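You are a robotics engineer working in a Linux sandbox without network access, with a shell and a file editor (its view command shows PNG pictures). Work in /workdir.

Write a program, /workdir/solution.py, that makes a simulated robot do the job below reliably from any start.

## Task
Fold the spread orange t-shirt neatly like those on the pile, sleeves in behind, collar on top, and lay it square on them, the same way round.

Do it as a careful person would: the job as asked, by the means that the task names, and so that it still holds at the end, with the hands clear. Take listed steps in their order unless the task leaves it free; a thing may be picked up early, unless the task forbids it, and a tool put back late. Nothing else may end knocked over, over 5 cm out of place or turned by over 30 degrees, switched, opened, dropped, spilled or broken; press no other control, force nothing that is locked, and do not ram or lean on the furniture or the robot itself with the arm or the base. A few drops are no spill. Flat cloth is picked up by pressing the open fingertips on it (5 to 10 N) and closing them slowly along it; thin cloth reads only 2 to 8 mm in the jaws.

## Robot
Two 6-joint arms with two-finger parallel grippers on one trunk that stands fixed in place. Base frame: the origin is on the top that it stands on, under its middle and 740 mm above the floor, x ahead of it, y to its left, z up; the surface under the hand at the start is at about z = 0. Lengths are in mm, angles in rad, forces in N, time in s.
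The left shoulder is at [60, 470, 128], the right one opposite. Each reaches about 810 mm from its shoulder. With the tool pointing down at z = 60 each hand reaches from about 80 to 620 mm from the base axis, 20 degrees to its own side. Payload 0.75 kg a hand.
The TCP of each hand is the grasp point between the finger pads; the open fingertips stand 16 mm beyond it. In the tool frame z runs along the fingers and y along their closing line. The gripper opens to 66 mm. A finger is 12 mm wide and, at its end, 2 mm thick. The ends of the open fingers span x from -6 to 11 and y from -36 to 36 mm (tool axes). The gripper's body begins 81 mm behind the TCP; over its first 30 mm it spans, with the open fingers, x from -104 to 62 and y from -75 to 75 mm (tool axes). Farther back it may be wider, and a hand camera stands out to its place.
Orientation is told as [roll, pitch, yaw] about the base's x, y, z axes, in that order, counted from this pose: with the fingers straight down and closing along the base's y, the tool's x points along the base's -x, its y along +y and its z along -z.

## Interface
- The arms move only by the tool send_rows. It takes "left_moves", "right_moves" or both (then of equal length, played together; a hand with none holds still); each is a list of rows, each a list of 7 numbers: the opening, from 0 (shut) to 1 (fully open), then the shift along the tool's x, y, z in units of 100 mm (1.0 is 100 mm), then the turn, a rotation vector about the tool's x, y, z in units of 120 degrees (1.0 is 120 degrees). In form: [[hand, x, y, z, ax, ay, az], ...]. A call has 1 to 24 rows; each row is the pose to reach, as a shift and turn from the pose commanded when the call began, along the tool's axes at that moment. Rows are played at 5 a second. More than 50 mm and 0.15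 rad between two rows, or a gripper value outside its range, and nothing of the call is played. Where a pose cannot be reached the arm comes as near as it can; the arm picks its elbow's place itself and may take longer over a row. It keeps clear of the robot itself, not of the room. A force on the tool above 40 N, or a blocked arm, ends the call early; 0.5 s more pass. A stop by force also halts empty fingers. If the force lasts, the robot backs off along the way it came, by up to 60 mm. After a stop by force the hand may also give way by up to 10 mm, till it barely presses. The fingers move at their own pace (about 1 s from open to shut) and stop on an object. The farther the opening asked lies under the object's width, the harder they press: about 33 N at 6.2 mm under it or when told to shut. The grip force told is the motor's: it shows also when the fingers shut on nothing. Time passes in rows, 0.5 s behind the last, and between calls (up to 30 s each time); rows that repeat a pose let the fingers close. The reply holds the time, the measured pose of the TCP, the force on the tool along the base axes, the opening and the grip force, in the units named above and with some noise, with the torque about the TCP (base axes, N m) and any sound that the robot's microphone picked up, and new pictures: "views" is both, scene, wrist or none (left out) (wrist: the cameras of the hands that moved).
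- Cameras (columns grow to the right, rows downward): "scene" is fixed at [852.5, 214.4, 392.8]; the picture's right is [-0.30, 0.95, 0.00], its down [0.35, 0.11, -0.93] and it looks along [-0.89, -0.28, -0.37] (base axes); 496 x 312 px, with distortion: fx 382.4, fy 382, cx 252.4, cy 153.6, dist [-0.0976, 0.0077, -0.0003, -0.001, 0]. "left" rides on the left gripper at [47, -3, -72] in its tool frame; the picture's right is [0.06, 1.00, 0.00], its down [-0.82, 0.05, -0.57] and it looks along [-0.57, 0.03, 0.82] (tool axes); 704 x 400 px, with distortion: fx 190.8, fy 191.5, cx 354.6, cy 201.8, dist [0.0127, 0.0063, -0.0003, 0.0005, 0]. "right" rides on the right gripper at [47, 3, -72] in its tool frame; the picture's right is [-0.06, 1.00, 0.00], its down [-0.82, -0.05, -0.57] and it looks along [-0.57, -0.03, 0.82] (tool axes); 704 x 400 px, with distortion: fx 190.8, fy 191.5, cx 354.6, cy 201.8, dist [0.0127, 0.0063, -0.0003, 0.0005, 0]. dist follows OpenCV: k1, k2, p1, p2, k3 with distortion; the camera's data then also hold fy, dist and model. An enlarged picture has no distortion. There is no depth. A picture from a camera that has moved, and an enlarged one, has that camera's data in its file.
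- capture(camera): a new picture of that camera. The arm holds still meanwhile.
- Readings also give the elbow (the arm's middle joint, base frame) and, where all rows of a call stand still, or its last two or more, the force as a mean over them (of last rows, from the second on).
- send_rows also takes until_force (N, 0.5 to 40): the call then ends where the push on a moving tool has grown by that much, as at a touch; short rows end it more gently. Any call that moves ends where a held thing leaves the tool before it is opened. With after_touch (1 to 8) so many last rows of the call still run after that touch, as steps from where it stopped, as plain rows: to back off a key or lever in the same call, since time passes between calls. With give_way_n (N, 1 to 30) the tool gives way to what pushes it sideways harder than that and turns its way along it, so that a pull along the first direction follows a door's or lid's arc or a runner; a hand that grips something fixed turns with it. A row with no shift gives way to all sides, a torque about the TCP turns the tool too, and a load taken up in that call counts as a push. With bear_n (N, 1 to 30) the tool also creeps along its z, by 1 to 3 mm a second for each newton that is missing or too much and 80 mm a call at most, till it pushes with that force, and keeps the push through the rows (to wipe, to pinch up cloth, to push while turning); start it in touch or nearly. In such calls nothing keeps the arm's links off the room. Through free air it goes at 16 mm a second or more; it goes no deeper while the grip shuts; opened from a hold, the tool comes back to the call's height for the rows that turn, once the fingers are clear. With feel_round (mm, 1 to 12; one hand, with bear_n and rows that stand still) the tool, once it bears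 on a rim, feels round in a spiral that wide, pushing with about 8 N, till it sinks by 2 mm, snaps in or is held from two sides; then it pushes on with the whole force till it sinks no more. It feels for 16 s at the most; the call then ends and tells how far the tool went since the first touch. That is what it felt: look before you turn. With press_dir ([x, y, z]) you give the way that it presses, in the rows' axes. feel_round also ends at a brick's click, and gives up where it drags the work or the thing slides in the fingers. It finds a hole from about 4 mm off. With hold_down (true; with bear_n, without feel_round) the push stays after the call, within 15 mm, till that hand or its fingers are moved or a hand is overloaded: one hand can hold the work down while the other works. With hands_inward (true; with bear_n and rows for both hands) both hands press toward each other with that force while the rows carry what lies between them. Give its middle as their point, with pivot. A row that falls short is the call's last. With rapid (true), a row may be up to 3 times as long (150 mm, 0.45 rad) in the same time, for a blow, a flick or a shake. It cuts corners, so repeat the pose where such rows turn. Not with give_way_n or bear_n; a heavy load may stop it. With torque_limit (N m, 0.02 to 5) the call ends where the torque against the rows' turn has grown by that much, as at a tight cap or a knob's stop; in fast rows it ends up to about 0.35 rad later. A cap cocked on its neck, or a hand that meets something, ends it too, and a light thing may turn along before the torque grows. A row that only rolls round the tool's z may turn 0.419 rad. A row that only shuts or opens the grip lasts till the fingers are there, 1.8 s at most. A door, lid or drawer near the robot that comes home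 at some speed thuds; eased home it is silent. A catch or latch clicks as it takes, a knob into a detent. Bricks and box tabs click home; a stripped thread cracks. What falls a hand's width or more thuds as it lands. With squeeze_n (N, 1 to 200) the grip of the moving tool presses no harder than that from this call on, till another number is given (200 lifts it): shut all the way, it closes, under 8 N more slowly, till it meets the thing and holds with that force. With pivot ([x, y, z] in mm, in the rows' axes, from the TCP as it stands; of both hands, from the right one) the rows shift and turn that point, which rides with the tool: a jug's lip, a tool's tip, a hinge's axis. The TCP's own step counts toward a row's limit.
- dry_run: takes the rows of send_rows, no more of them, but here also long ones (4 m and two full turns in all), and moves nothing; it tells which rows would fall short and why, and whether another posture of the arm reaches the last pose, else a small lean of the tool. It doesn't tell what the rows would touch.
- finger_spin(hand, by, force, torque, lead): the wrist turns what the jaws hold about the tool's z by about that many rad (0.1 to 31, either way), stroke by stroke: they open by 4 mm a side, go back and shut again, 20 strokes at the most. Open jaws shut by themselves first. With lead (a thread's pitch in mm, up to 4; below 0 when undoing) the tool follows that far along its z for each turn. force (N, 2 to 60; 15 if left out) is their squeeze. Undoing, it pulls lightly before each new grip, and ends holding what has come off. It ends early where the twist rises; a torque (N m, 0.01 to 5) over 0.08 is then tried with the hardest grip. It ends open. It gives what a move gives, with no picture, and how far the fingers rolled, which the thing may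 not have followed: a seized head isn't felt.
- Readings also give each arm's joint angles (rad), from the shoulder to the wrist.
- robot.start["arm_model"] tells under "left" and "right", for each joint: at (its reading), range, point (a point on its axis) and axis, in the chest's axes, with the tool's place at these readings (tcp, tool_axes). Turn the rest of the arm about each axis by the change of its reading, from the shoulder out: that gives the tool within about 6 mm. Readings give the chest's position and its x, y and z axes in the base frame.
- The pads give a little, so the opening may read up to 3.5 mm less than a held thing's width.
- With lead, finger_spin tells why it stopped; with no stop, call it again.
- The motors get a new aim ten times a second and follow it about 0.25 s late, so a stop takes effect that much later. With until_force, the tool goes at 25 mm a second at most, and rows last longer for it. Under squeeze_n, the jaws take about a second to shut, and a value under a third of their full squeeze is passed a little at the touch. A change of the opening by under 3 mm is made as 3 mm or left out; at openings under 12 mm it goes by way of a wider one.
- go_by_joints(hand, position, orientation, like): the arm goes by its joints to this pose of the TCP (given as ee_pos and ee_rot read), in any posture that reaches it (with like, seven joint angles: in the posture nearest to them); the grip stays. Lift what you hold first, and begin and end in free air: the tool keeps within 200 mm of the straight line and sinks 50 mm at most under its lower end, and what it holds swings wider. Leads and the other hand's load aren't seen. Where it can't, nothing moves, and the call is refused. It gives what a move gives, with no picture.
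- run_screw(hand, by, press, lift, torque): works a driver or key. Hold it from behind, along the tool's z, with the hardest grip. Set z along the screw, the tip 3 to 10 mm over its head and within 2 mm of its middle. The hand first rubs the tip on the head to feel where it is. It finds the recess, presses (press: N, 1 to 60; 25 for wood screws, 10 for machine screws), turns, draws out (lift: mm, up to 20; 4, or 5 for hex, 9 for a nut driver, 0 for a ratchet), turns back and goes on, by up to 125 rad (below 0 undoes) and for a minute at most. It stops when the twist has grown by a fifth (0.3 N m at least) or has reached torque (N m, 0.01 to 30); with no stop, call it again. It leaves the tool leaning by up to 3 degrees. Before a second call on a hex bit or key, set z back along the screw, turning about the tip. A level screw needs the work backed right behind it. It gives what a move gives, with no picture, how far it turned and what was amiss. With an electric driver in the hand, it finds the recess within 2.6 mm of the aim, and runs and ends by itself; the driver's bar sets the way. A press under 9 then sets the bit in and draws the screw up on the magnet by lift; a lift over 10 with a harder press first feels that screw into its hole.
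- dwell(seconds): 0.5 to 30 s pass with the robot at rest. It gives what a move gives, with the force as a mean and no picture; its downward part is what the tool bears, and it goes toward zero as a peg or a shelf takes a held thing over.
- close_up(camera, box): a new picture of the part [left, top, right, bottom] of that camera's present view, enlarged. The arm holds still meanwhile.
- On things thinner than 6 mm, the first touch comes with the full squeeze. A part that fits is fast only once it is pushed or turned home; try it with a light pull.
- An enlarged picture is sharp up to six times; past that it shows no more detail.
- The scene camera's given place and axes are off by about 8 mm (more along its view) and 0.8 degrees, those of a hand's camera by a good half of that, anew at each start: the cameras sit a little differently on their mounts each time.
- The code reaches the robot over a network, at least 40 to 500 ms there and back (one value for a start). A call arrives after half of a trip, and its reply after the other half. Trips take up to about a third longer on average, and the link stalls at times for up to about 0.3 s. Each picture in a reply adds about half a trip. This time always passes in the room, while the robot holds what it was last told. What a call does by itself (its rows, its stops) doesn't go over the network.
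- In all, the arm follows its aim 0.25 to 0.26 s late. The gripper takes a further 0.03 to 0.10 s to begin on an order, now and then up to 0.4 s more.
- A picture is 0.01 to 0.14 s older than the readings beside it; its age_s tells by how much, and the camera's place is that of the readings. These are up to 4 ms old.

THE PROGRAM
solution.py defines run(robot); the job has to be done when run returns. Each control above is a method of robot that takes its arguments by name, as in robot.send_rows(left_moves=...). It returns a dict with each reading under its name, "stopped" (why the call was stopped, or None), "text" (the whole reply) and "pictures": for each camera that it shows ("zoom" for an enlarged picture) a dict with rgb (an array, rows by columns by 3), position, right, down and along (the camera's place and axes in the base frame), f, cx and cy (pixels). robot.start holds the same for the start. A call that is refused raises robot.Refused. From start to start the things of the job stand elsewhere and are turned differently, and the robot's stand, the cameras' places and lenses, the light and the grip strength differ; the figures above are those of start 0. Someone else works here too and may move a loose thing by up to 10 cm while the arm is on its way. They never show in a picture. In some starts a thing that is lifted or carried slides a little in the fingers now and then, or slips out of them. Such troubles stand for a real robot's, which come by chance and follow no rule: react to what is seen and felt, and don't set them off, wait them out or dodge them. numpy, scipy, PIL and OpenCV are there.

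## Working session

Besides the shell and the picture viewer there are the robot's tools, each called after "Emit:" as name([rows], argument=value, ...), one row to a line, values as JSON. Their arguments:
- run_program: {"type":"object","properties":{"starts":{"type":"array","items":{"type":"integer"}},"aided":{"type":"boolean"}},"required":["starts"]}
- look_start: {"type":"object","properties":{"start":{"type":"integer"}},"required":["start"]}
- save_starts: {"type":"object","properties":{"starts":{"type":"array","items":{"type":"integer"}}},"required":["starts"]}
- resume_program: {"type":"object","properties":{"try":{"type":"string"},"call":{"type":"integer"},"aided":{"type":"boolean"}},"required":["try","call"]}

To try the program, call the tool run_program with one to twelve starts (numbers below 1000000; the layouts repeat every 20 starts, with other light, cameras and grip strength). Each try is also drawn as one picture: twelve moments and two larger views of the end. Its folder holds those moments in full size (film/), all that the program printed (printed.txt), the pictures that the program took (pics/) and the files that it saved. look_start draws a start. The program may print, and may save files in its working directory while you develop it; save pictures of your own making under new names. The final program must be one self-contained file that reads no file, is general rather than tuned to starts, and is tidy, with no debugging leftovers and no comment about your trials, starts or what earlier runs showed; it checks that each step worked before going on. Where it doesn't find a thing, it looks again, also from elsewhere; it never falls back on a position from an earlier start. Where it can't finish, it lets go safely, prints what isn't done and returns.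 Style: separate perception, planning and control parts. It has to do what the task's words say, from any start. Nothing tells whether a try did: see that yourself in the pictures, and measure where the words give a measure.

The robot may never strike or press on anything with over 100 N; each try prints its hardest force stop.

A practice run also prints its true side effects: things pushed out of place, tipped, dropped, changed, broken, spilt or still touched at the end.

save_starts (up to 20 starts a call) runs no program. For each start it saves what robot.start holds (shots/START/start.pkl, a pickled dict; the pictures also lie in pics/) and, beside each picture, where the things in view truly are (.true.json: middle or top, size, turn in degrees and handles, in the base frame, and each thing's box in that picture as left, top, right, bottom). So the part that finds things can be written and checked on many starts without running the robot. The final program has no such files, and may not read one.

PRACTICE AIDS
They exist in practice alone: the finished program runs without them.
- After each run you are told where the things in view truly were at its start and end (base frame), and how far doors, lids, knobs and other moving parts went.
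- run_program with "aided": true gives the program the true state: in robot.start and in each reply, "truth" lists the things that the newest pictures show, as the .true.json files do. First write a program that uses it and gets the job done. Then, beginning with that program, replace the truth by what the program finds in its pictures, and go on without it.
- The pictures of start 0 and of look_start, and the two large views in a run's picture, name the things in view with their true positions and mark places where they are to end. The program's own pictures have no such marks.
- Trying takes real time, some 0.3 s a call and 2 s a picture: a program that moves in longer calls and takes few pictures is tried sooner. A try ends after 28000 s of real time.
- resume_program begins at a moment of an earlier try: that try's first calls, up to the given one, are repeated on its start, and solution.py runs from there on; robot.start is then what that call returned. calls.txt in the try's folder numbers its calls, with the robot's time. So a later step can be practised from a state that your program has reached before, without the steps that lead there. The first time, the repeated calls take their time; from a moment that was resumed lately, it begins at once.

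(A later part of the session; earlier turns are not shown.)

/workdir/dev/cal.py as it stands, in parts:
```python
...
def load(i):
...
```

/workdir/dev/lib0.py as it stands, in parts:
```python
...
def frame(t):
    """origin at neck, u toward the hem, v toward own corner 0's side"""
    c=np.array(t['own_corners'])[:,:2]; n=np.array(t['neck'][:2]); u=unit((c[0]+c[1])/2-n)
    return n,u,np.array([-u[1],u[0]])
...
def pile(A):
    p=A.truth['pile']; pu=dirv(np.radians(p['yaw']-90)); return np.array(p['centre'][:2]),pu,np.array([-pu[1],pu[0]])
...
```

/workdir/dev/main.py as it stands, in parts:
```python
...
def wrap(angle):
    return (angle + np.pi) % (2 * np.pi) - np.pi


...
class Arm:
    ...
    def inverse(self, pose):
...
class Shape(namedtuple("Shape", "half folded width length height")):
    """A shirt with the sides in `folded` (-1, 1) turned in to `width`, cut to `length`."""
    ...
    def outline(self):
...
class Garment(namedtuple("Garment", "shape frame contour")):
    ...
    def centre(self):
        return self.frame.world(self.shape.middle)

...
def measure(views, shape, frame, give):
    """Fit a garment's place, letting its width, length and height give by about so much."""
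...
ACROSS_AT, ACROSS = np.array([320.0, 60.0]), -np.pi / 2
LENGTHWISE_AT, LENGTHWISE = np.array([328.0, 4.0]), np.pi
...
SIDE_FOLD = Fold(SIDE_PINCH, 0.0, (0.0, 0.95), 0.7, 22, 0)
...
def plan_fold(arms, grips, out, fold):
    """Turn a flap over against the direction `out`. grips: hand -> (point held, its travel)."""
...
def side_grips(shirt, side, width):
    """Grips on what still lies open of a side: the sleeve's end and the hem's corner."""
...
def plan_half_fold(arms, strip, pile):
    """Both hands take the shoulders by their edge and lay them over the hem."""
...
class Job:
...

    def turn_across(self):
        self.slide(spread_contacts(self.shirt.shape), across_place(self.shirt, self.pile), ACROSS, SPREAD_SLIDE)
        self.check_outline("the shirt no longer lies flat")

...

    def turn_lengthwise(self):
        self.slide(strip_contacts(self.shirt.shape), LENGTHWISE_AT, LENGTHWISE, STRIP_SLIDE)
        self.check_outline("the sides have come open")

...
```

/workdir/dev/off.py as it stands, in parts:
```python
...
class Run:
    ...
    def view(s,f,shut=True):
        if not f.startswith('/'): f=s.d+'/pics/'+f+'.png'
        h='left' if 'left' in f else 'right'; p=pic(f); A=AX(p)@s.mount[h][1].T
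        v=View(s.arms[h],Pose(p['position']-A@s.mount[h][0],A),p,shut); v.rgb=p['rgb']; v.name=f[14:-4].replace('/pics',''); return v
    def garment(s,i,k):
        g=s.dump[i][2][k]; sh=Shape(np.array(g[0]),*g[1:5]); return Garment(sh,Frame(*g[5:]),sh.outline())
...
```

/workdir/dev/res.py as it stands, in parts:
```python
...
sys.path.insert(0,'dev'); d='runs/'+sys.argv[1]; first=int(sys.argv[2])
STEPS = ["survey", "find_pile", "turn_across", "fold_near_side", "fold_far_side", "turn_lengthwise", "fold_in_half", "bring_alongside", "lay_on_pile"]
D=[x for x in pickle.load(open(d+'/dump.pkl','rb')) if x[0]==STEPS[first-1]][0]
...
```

View /tmp/a.png

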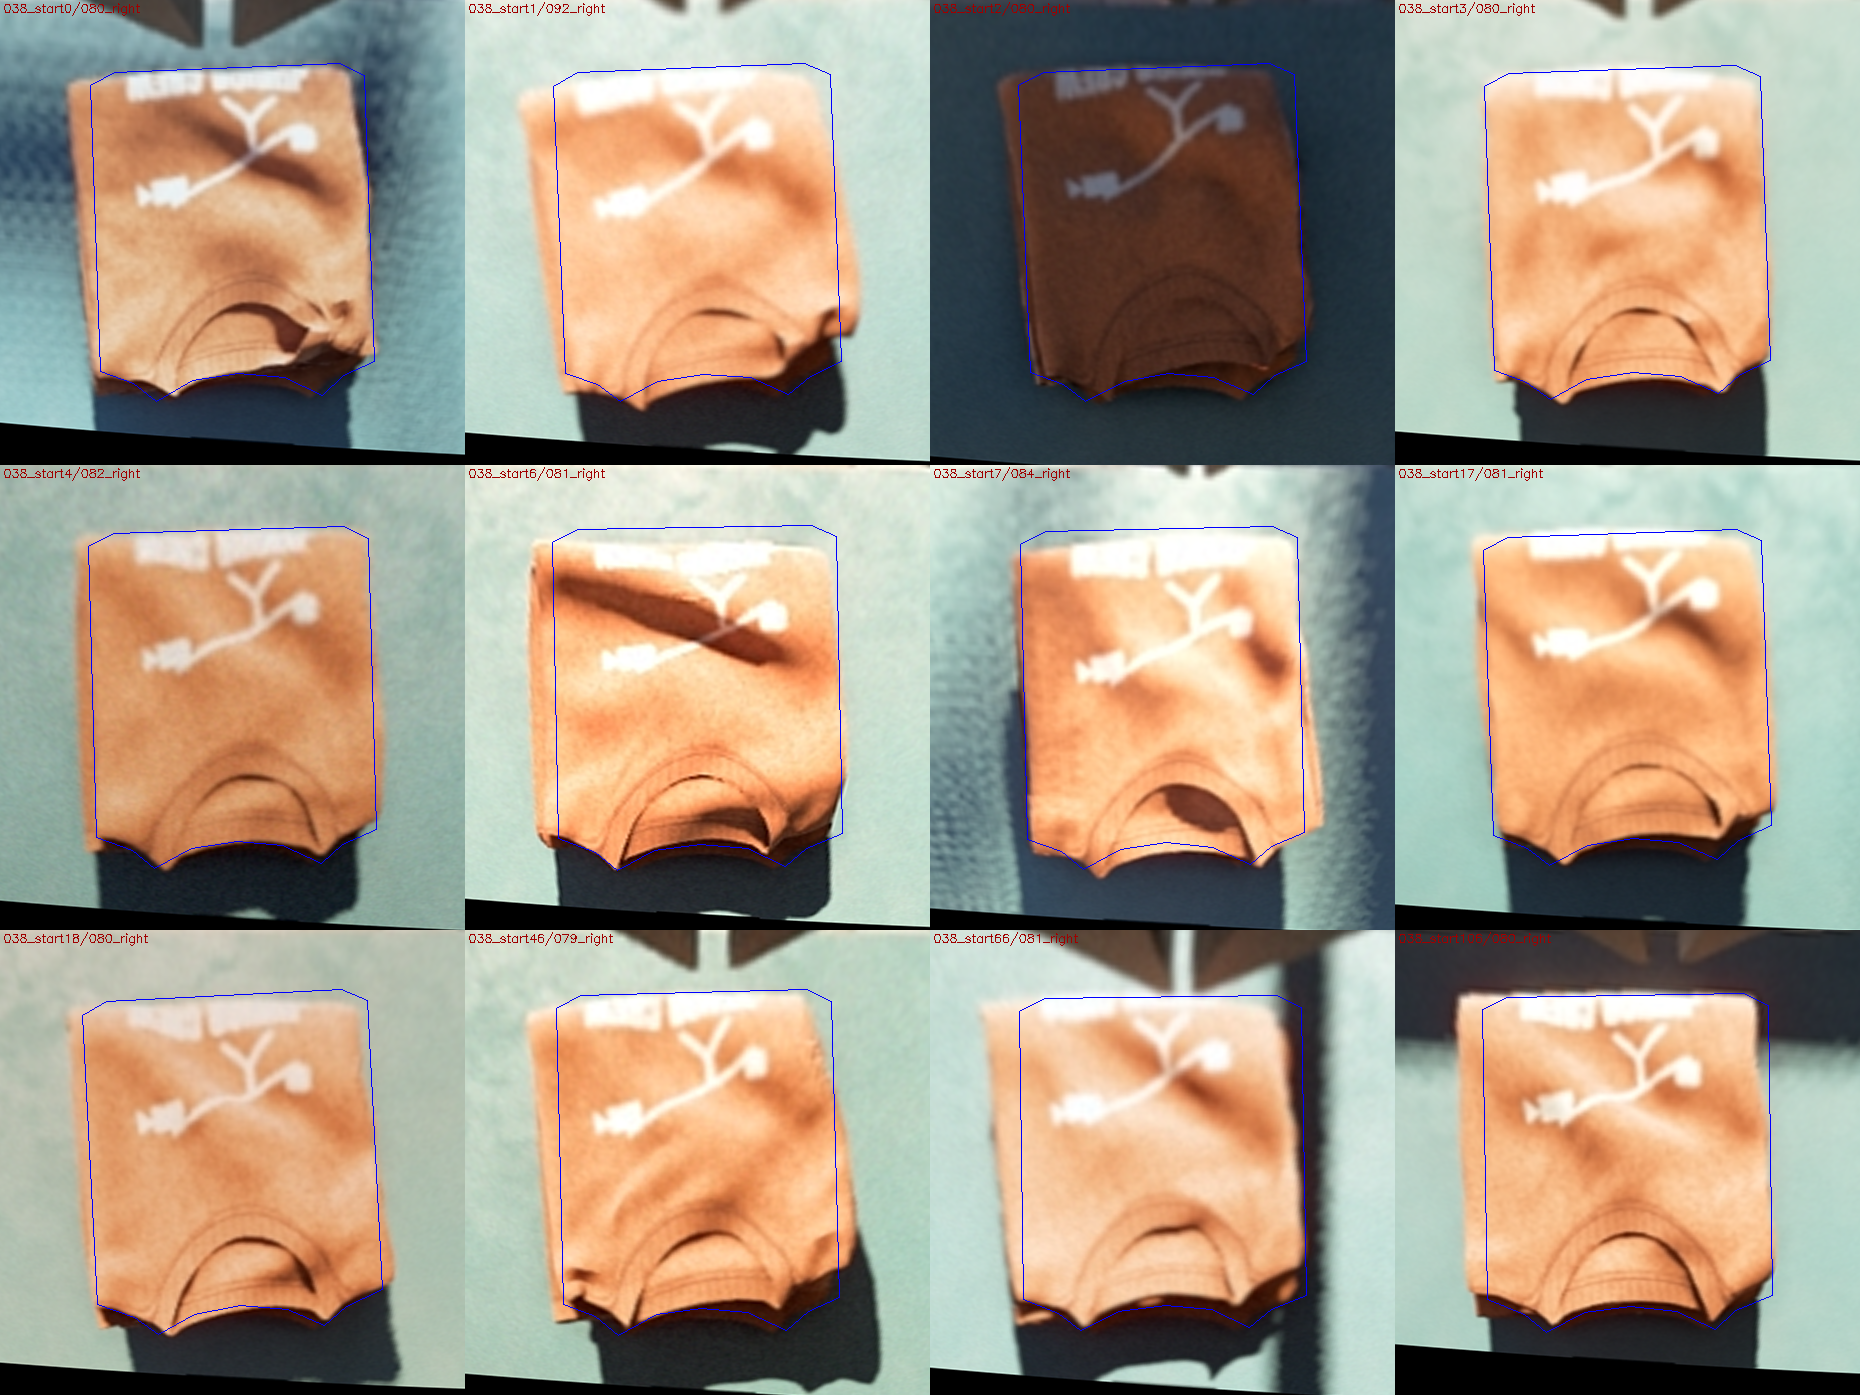

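```bash
cd /workdir && sed -n '/== fold_far/,/== turn_len/p' runs/038_start1/log.txt | grep -v search | cut -c1-190 | head -42
```

```text
== fold_far_side
  71.2 l 11 - [537.8, 163.2, 70.0] err [-0.6, 0.4, -1.3] F [-4.0, 3.1, 0.0] gap 43.3 
  71.2 r 11 - [468.5, -133.1, 70.0] err [-1.1, 1.7, -1.4] F [-4.8, -3.5, -1.1] gap 42.5 
still_there True cpu 0.0
  72.8 l 4 - [537.8, 163.2, 1.7] err [0.6, 0.6, 1.0] F [0.1, -0.1, 8.1] gap 43.3 
  72.8 r 4 - [468.5, -133.1, 1.7] err [-1.3, 0.3, 0.3] F [0.0, 0.8, 2.6] gap 42.5 
  76.3 l 13 P [516.3, 162.5, 1.6] err [3.8, 2.6, 1.4] F [5.1, -1.8, 5.1] gap 3.1 
  76.3 r 13 P [447.0, -133.8, 1.6] err [3.7, -0.9, 0.0] F [2.8, 2.0, 4.0] gap 2.7 
  77.9 l 5 - [459.6, 160.6, 76.0] err [-3.0, -0.8, -7.2] F [2.9, -3.2, -1.1] gap 3.1 
  77.9 r 5 - [424.7, -134.5, 34.3] err [-2.2, -1.0, -6.8] F [2.3, 3.8, -1.2] gap 2.7 
  79.7 l 10 - [367.8, 159.3, 91.3] err [0.0, -0.0, -0.0] F [-0.7, 1.6, -0.8] gap 3.1 stopped in row 6 (left hand): the force on the tool passed its limit at 40 N (the readings are from after
  79.7 r 10 - [388.7, -139.9, 42.5] err [0.0, 0.0, -0.0] F [0.0, -1.6, 0.4] gap 2.7 stopped in row 6 (left hand): the force on the tool passed its limit at 40 N (the readings are from after 
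   >> stops so far: 1, the hardest at 40 N
   >> stopped in row 6 (left hand): the force on the tool passed its limit at 40 N (the readings are from after the stop); the commanded pose is now the measured one
  82.2 l 9 - [513.8, 162.4, 18.0] err [0.2, -4.0, -0.7] F [-3.0, 2.1, -0.2] gap 2.7 
  82.2 r 9 - [446.0, -133.8, 7.9] err [0.1, 5.0, -0.6] F [-3.0, -2.6, 1.0] gap 2.7 
   >> stops so far: 1, the hardest at 40 N
  83.6 l 4 - [513.8, 162.4, 18.0] err [0.4, -4.8, -1.9] F [0.8, -1.0, 0.7] gap 45.2 
  83.6 r 4 - [446.0, -133.8, 7.9] err [-0.9, 5.0, -0.9] F [-3.4, -2.7, 0.5] gap 44.9 
   >> stops so far: 1, the hardest at 40 N
  84.6 l 2 - [513.8, 162.4, 88.0] err [-0.1, -2.5, -4.2] F [0.6, 0.1, -1.4] gap 45.2 
  84.6 r 2 - [446.0, -133.8, 77.9] err [-1.2, 3.2, -5.5] F [-0.1, -0.4, -1.6] gap 44.9 
   >> stops so far: 1, the hardest at 40 N
  87.2 l 10 - [298.0, 234.6, 322.8] err [-2.0, 3.4, -0.6] F [2.0, -0.8, -0.3] gap 2.3 
  87.2 r 10 - [298.0, -132.2, 322.8] err [-1.6, -2.5, 1.1] F [-0.2, -0.6, -1.8] gap 2.0 
   >> stops so far: 1, the hardest at 40 N
measure c [308.2  53.6] neck [310.3 257.2] a -90.6 WLH [173.8 437.4   5.5] misfit 11.8 ext [-12. -90.] [426. 235.] cpu 0.1
  90.8 l 12 - [517.4, 120.3, 70.0] err [2.4, 0.7, -2.2] F [-4.8, 2.8, -0.8] gap 42.5 
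  90.8 r 12 - [460.6, -131.7, 70.0] err [-0.9, 1.5, -0.1] F [-4.2, -3.3, -0.4] gap 42.9 
   >> stops so far: 1, the hardest at 40 N
still_there True cpu 0.0
  92.4 l 4 - [517.4, 120.3, 1.7] err [2.0, 1.0, 1.0] F [-1.5, 0.7, 8.4] gap 42.5 
  92.4 r 4 - [460.6, -131.7, 1.6] err [0.7, 0.7, 0.6] F [0.9, 1.4, 2.3] gap 42.9 
   >> stops so far: 1, the hardest at 40 N
  95.7 l 13 P [495.9, 120.5, 1.7] err [5.6, 2.9, 1.4] F [6.7, -2.6, 4.7] gap 2.7 
  95.7 r 13 P [439.1, -131.5, 1.7] err [5.3, -1.1, 0.2] F [3.8, 2.4, 4.6] gap 3.1 
   >> stops so far: 1, the hardest at 40 N
  97.4 l 5 - [452.6, 121.0, 59.9] err [-0.4, 1.3, -4.2] F [3.0, -3.7, -0.7] gap 2.7 
  97.4 r 5 - [417.9, -131.2, 33.1] err [1.2, -0.6, -7.9] F [2.0, 3.1, -0.5] gap 3.1 
   >> stops so far: 1, the hardest at 40 N
  100.1 l 10 - [322.6, 122.3, 22.0] err [4.2, 3.7, 2.3] F [0.1, 0.2, 0.8] gap 2.7 
  100.1 r 10 - [354.2, -130.6, 22.0] err [2.5, -1.7, 5.4] F [1.0, 0.2, 0.8] gap 2.7 
```

```bash
cd /workdir/dev && cat plantest.py | head -20; cat > t9.py <<'E'
from off import *
rows=[]
for d in sorted(glob.glob('/workdir/runs/03[248]_*')):
    R=Run(d.split('/')[-1]); names=[x[0] for x in R.dump]; pile=R.garment(1,'pile'); o=[d[14:].ljust(13)]
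    for step,f in (('turn_across',lambda g:plan_fold(R.arms,side_grips(g,-1,180),-g.frame.v,SIDE_FOLD)),('fold_near_side',lambda g:plan_fold(R.arms,side_grips(g,1,180),g.frame.v,SIDE_FOLD)),('turn_lengthwise',lambda g:plan_half_fold(R.arms,g,pile))):
        g=R.garment(names.index(step),'shirt'); ol=g.shape.outline(); g=g._replace(contour=np.vstack([np.linspace(a,b,30) for a,b in zip(ol,np.roll(ol,-1,0))]))
        C=f(g); ref=(LENGTHWISE_AT,LENGTHWISE) if 'len' in step else (ACROSS_AT,ACROSS)
        s=f"{g.centre[0]-ref[0][0]:3.0f} {g.centre[1]-ref[0][1]:3.0f} {wrap(g.frame.angle-ref[1]):5.2f}"
        for h in C:
            J=np.array([R.arms[h].inverse(p)-R.arms[h].errors[:6] for p in C[h].path]); i=J[:,4].argmin(); s+=f" {J[i,4]:.2f}@{i:<2}"
        o.append(s)
    print('|'.join(o))
E
python3 t9.py
```

```text
import sys,pickle,json; sys.path.insert(0,'dev')
import main; from main import *
np.set_printoptions(precision=2,suppress=True,linewidth=200)
s=pickle.load(open('/workdir/shots/0/start.pkl','rb')); arms={h:Arm(s['arm_model'][h],np.array(s['chest position'])) for h in SIDE}
T=[]; lt=main.least_tilt
def least(*a):
    try: r=lt(*a)
    except Trouble: r=9.
    T.append(round(float(r),2)); return r
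main.least_tilt=least
B=np.array([[x,y,z] for x in np.linspace(-104,62,6) for y in np.linspace(-1,1,5)*(75 if x>-45 else 30) for z in(-97,-127,-160)]+[[0,y,z] for y in(-30,30) for z in(0,-50,-200)])
def clear(a,b): return np.linalg.norm((a.tip+B@a.axes.T)[:,None]-(b.tip+B@b.axes.T),axis=2).min()
def seq(P):
    return [int(min(clear(a['left'].toward(b['left'],f),a['right'].toward(b['right'],f)) for f in np.linspace(0.1,1,8))) for a,b in zip(P,P[1:])]
def show(n,*a): print(n,*a,'tilt',T[:]); T.clear()
sh=spread_shape(HALF_SHIRT)
def G(sh,c,a):
    o=sh.outline(); o=np.vstack([np.linspace(p,q,40) for p,q in zip(o,np.roll(o,-1,0))]); return Garment(sh,Frame.placing(sh.middle,np.array(c,float),a),o)
def sl(name,g,con,c,a):
    p=plan_slide(arms,g,con,np.array(c,float),a); show(name,min(seq([overview(arms,g.centre)]+[dict(zip(p,q)) for q in zip(*p.values())]+[overview(arms,np.array(c,float))])) if len(con)>1 else '')
032_start10  | -2  -9  0.06 0.93@0  0.96@0 | -7  -7  0.07 0.89@7  0.72@8 |  6  -9  0.00 0.34@9  0.40@9 
032_start11  | -5  -8  0.08 0.90@0  0.92@0 | -6  -4  0.03 0.80@7  0.68@8 |  1  -5  0.02 0.33@9  0.36@9 
032_start12  | -6  -8  0.10 0.92@0  0.99@0 |-13  -7  0.10 0.91@7  0.72@8 |  6  -7  0.02 0.35@9  0.42@9 
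032_start13  | -4 -10  0.07 0.96@0  0.94@0 |-15  -9  0.08 0.94@7  0.70@8 |  4  -7  0.04 0.44@8  0.38@9 
032_start14  | -8 -12  0.08 0.93@0  0.93@0 |-17  -6  0.07 0.90@7  0.69@8 |  4  -2  0.04 0.40@8  0.37@9 
032_start15  | -9  -4  0.12 0.86@0  0.98@0 |-19  -2  0.11 0.86@6  0.71@8 |  4 -10  0.02 0.33@9  0.42@8 
032_start16  | -6 -12  0.09 0.96@0  0.95@0 |-15  -9  0.08 0.94@7  0.70@8 |  6  -8  0.02 0.38@9  0.39@9 
032_start19  |-12 -12  0.11 0.90@0  0.92@0 |-20 -10  0.09 0.95@7  0.71@8 |  6  -9  0.04 0.43@8  0.39@9 
032_start40  | -4  -9  0.07 0.92@0  0.99@0 |-13  -7  0.08 0.90@7  0.74@8 |  8  -9  0.01 0.34@9  0.42@9 
032_start5   | -2 -11  0.05 0.92@0  0.92@0 | -9 -10  0.05 0.88@7  0.69@8 |  4 -14  0.02 0.39@9  0.37@8 
032_start8   | -5  -9  0.05 0.94@0  0.93@0 |-13 -10  0.05 0.91@7  0.69@8 |  5  -9  0.01 0.37@9  0.37@9 
032_start9   | -3 -11  0.06 0.94@0  0.97@0 |-10  -8  0.07 0.91@7  0.72@8 |  7  -9  0.03 0.40@9  0.40@9 
034_start106 | -3  -5  0.05 0.93@0  0.91@0 |-13  -4  0.05 0.89@7  0.68@8 |  4  -8  0.02 0.39@9  0.35@8 
034_start26  | -6  -6  0.05 0.94@0  0.91@0 |-18  -4  0.06 0.91@7  0.68@8 |  4 -11  0.01 0.38@9  0.34@9 
034_start46  | -3  -5  0.04 0.93@0  0.91@0 |-10  -4  0.04 0.88@7  0.69@8 |  8 -11  0.01 0.37@9  0.33@9 
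034_start6   | -4  -5  0.06 0.93@0  0.91@0 |-13  -4  0.05 0.89@7  0.69@8 |  5  -9  0.01 0.39@9  0.36@8 
038_start0   | -5  -7  0.05 0.92@0  0.99@0 |-14  -4  0.05 0.87@7  0.77@8 |  4  -8  0.02 0.35@9  0.42@9 
038_start1   | -2 -10  0.03 0.88@0  0.96@0 |-14  -9  0.03 0.83@7  0.75@8 |  8 -10  0.03 0.34@9  0.40@9 
038_start106 | -2  -5  0.05 0.93@0  0.91@0 |-11  -3  0.06 0.89@7  0.68@8 |  5  -7  0.01 0.38@9  0.36@8 
038_start17  | -4 -10  0.09 0.91@0  0.95@0 |-14 -10  0.10 0.90@7  0.67@8 |  5 -10  0.04 0.38@8  0.37@9 
038_start18  | -3  -7  0.06 0.91@0  0.94@0 |-13  -5  0.06 0.87@7  0.70@8 |  5  -9  0.04 0.38@8  0.35@9 
038_start2   | -7 -12  0.10 0.94@0  0.97@0 |-18 -12  0.12 0.95@6  0.68@8 |  3  -8  0.03 0.41@8  0.41@9 
038_start3   | -2 -10  0.07 0.90@0  0.94@0 |-12  -9  0.08 0.87@7  0.69@8 |  6 -12  0.01 0.32@9  0.38@9 
038_start4   | -4  -8  0.07 0.93@0  0.95@0 |-13  -6  0.07 0.89@7  0.71@8 |  6  -7  0.03 0.39@9  0.39@9 
038_start46  | -6  -6  0.06 0.94@0  0.91@0 |-11  -3  0.05 0.89@7  0.69@8 |  9 -10 -0.00 0.35@9  0.35@9 
038_start6   | -2  -3  0.06 0.93@0  0.91@0 |-12  -3  0.05 0.89@7  0.69@8 |  6 -10  0.02 0.39@9  0.36@8 
038_start66  | -8  -8  0.08 0.94@0  0.91@0 |-17  -7  0.08 0.92@7  0.66@8 |  9 -10  0.00 0.36@9  0.34@9 
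038_start7   | -3  -6  0.06 0.93@0  0.95@0 |-11  -6  0.06 0.90@7  0.71@8 |  3  -6  0.01 0.36@9  0.39@9 
```

View /workdir/runs/038_start1/film.png

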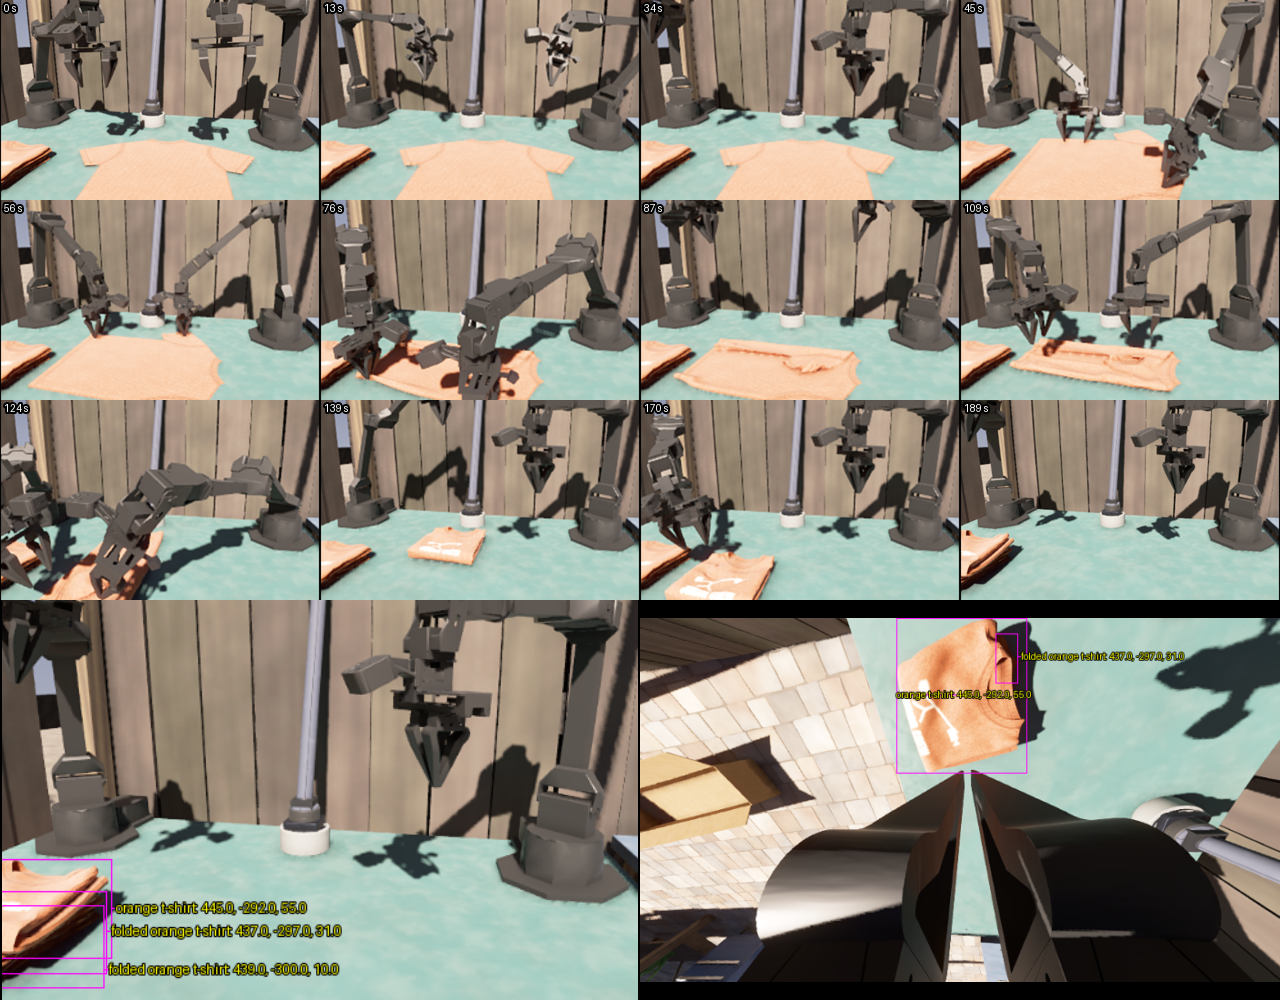

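```bash
cd /workdir && grep -l "passed its limit" runs/*/log.txt; for d in runs/03[248]_*; do sed -n '/== fold_far/,/== turn_len/p' $d/log.txt | grep -E " l (13 P|10 -)" | head -2 | sed 's/err.*F/F/' | tr '\n' ' ' | cut -c1-170; echo " ${d#runs/}"; done | sed -n '13,30p'; python3 - <<'E'
import pickle
s=pickle.load(open('/workdir/runs/038_start1/start.pkl','rb')); print(s['arm_model']['left'])
E
```

```text
runs/038_start1/log.txt
  73.6 l 13 P [510.8, 174.0, 1.7] F [6.1, -2.4, 3.8] gap 4.7    77.8 l 10 - [282.6, 154.9, 22.0] F [-0.4, -0.4, 0.9] gap 4.1  
 032_start16
  72.6 l 13 P [503.0, 173.6, 1.7] F [6.0, -3.1, 4.4] gap 4.3    76.8 l 10 - [276.9, 152.4, 22.0] F [-0.4, 0.5, 1.3] gap 4.1  
 032_start19
  73.0 l 13 P [510.8, 176.1, 1.7] F [5.4, -2.3, 4.4] gap 3.1    77.6 l 10 - [287.9, 157.8, 22.0] F [1.1, -1.0, 0.3] gap 2.9  
 032_start40
  79.8 l 13 P [518.4, 165.7, 1.7] F [4.0, -1.7, 4.3] gap 2.8    84.3 l 10 - [296.0, 155.1, 22.0] F [0.1, -0.7, 1.5] gap 2.4  
 032_start5
  83.7 l 13 P [514.5, 167.5, 1.7] F [5.4, -3.5, 4.7] gap 4.2    88.7 l 10 - [289.9, 155.5, 22.0] F [-0.3, 0.1, 0.9] gap 2.8  
 032_start8
  82.0 l 13 P [514.6, 172.8, 1.7] F [5.5, -2.9, 4.1] gap 4.8    86.7 l 10 - [293.1, 157.9, 22.0] F [-0.3, -1.0, 0.3] gap 2.4  
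 032_start9
  71.3 l 13 P [514.5, 175.4, 1.6] F [5.3, -3.1, 4.5] gap 2.9    75.7 l 10 - [293.5, 163.5, 22.0] F [-0.5, -1.1, 0.5] gap 2.9  
 034_start106
  78.8 l 13 P [510.5, 175.2, 1.7] F [6.4, -1.8, 4.0] gap 4.4    83.5 l 10 - [278.6, 161.9, 22.0] F [1.0, -0.4, 1.8] gap 4.0  
 034_start26
  72.0 l 13 P [518.4, 172.0, 1.7] F [5.8, -2.8, 5.1] gap 3.3    76.3 l 10 - [293.9, 162.5, 22.0] F [0.5, -1.2, 1.3] gap 3.3  
 034_start46
{'at': [0.66514, -0.06091, 0.0, 1.60867, 0.0, 1.6064, 0.66183], 'range': [[-3.05433, 3.05433], [-1.81514, 1.22173], [0.0, 0.0], [0.03491, 3.10669], [-3.05433, 3.05433], [-1.8326, 2.19911], [-3.05433, 3.05433]], 'point': [[60.0, 470.0, -48.0], [60.0, 470.0, 0.0], [60.0, 470.0, 0.0], [92.4, 444.6, 303.1], [249.7, 321.2, 307.7], [328.4, 259.5, 310.0], [327.4, 260.3, 205.3]], 'axis': [[0.0, 0.0, -1.0], [0.6171, 0.7869, 0.0], [0.0, 0.0, 0.0], [0.6171, 0.7869, 0.0], [-0.7867, 0.6169, -0.0231], [0.6171, 0.7869, 0.0], [0.0099, -0.0077, 0.9999]], 'slides': [False, False, False, False, False, False, False], 'tcp': [326.5, 261.1, 110.3], 'tool_axes': [[-1.0, 0.0023, 0.0091], [0.0024, 1.0, 0.0077], [-0.0091, 0.0077, -0.9999]]}
```

```bash
cd /workdir/dev && cat > t10.py <<'E'
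from off import *
for d in sorted(glob.glob('/workdir/runs/03[8]_*')):
    R=Run(d.split('/')[-1]); pile=R.garment(1,'pile'); sh=R.garment(0,'shirt')
    # the first pictures after the survey's 14
    V=[R.view(f) for f in R.files[14:19]]; V=[v for v in V if 'right' in v.name]
    half,_,w,l,_=sh.shape; guess=Shape(half,(-1,1),.55*w,l/2,35.); o=[]
    for gv in (5,1.5,.7):
        g=measure(V,guess,pile.frame,(20,5,gv)); o.append(f"{g.centre} {np.degrees(g.frame.angle):.1f} {np.array(g.shape[2:])}")
    print(d[18:].ljust(9),len(V),*o,sep=' | ')
E
python3 t10.py
```

```text
start0    | 2 | [ 451.1 -348. ] 1.8 [181.4 225.5  29.3] | [ 451.1 -347.7] 1.9 [179.3 225.5  34.3] | [ 451.1 -347.6] 1.9 [179.  225.5  34.8]
start1    | 2 | [ 443.3 -293. ] 361.8 [180.6 225.3  31.9] | [ 443.4 -293.2] 361.8 [179.2 225.4  34.9] | [ 443.4 -293.2] 361.8 [179.2 225.3  34.9]
start106  | 2 | [ 439.4 -350.1] 1.2 [183.4 225.5  26.4] | [ 439.3 -349.4] 1.1 [180.  225.5  33.9] | [ 439.3 -349.4] 1.1 [179.6 225.4  34.7]
start17   | 2 | [ 442.  -295.1] 1.4 [180.8 225.2  30.1] | [ 442.5 -295.4] 1.4 [178.9 226.   34.5] | [ 442.2 -295.4] 1.4 [178.7 225.5  34.8]
start18   | 2 | [ 440.9 -298.1] 362.3 [181.4 224.8  36.1] | [ 440.8 -298. ] 362.4 [181.9 224.8  35.1] | [ 440.8 -298. ] 362.4 [182.  224.8  35. ]
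start2    | 2 | [ 447.  -296.9] 1.9 [181.  225.3  28.8] | [ 447.4 -297.1] 2.1 [178.4 226.   34.6] | [ 447.1 -297.1] 2.1 [178.3 225.5  34.8]
start3    | 2 | [ 440.8 -298. ] 1.3 [181.6 225.4  29.8] | [ 440.8 -298.3] 1.3 [179.2 225.6  34.9] | [ 440.9 -298.3] 1.3 [179.3 225.6  34.9]
start4    | 2 | [ 445.3 -293.8] 1.5 [182.2 225.2  29. ] | [ 445.4 -294.1] 1.4 [180.1 225.3  33.7] | [ 445.4 -294.2] 1.4 [179.7 225.3  34.7]
start46   | 2 | [ 438.5 -349.5] 1.3 [182.9 225.5  28.5] | [ 438. -349.] 1.4 [180.3 224.7  34.4] | [ 438.2 -349. ] 1.4 [180.1 225.2  34.8]
start6    | 2 | [ 438.7 -349.4] 1.6 [183.5 225.9  28.1] | [ 438.6 -349. ] 1.6 [180.9 225.9  33.9] | [ 438.5 -348.9] 1.6 [180.5 225.8  34.7]
start66   | 2 | [ 440.3 -352.4] 0.7 [184.4 225.8  30.7] | [ 440.2 -352.1] 0.7 [182.7 225.8  34.4] | [ 440.2 -352.1] 0.7 [182.5 225.8  34.9]
start7    | 2 | [ 445.2 -298.9] 360.7 [180.  225.1  33.4] | [ 445.1 -298.9] 360.7 [179.4 225.   34.9] | [ 445.1 -298.9] 360.7 [179.4 225.1  35. ]
```

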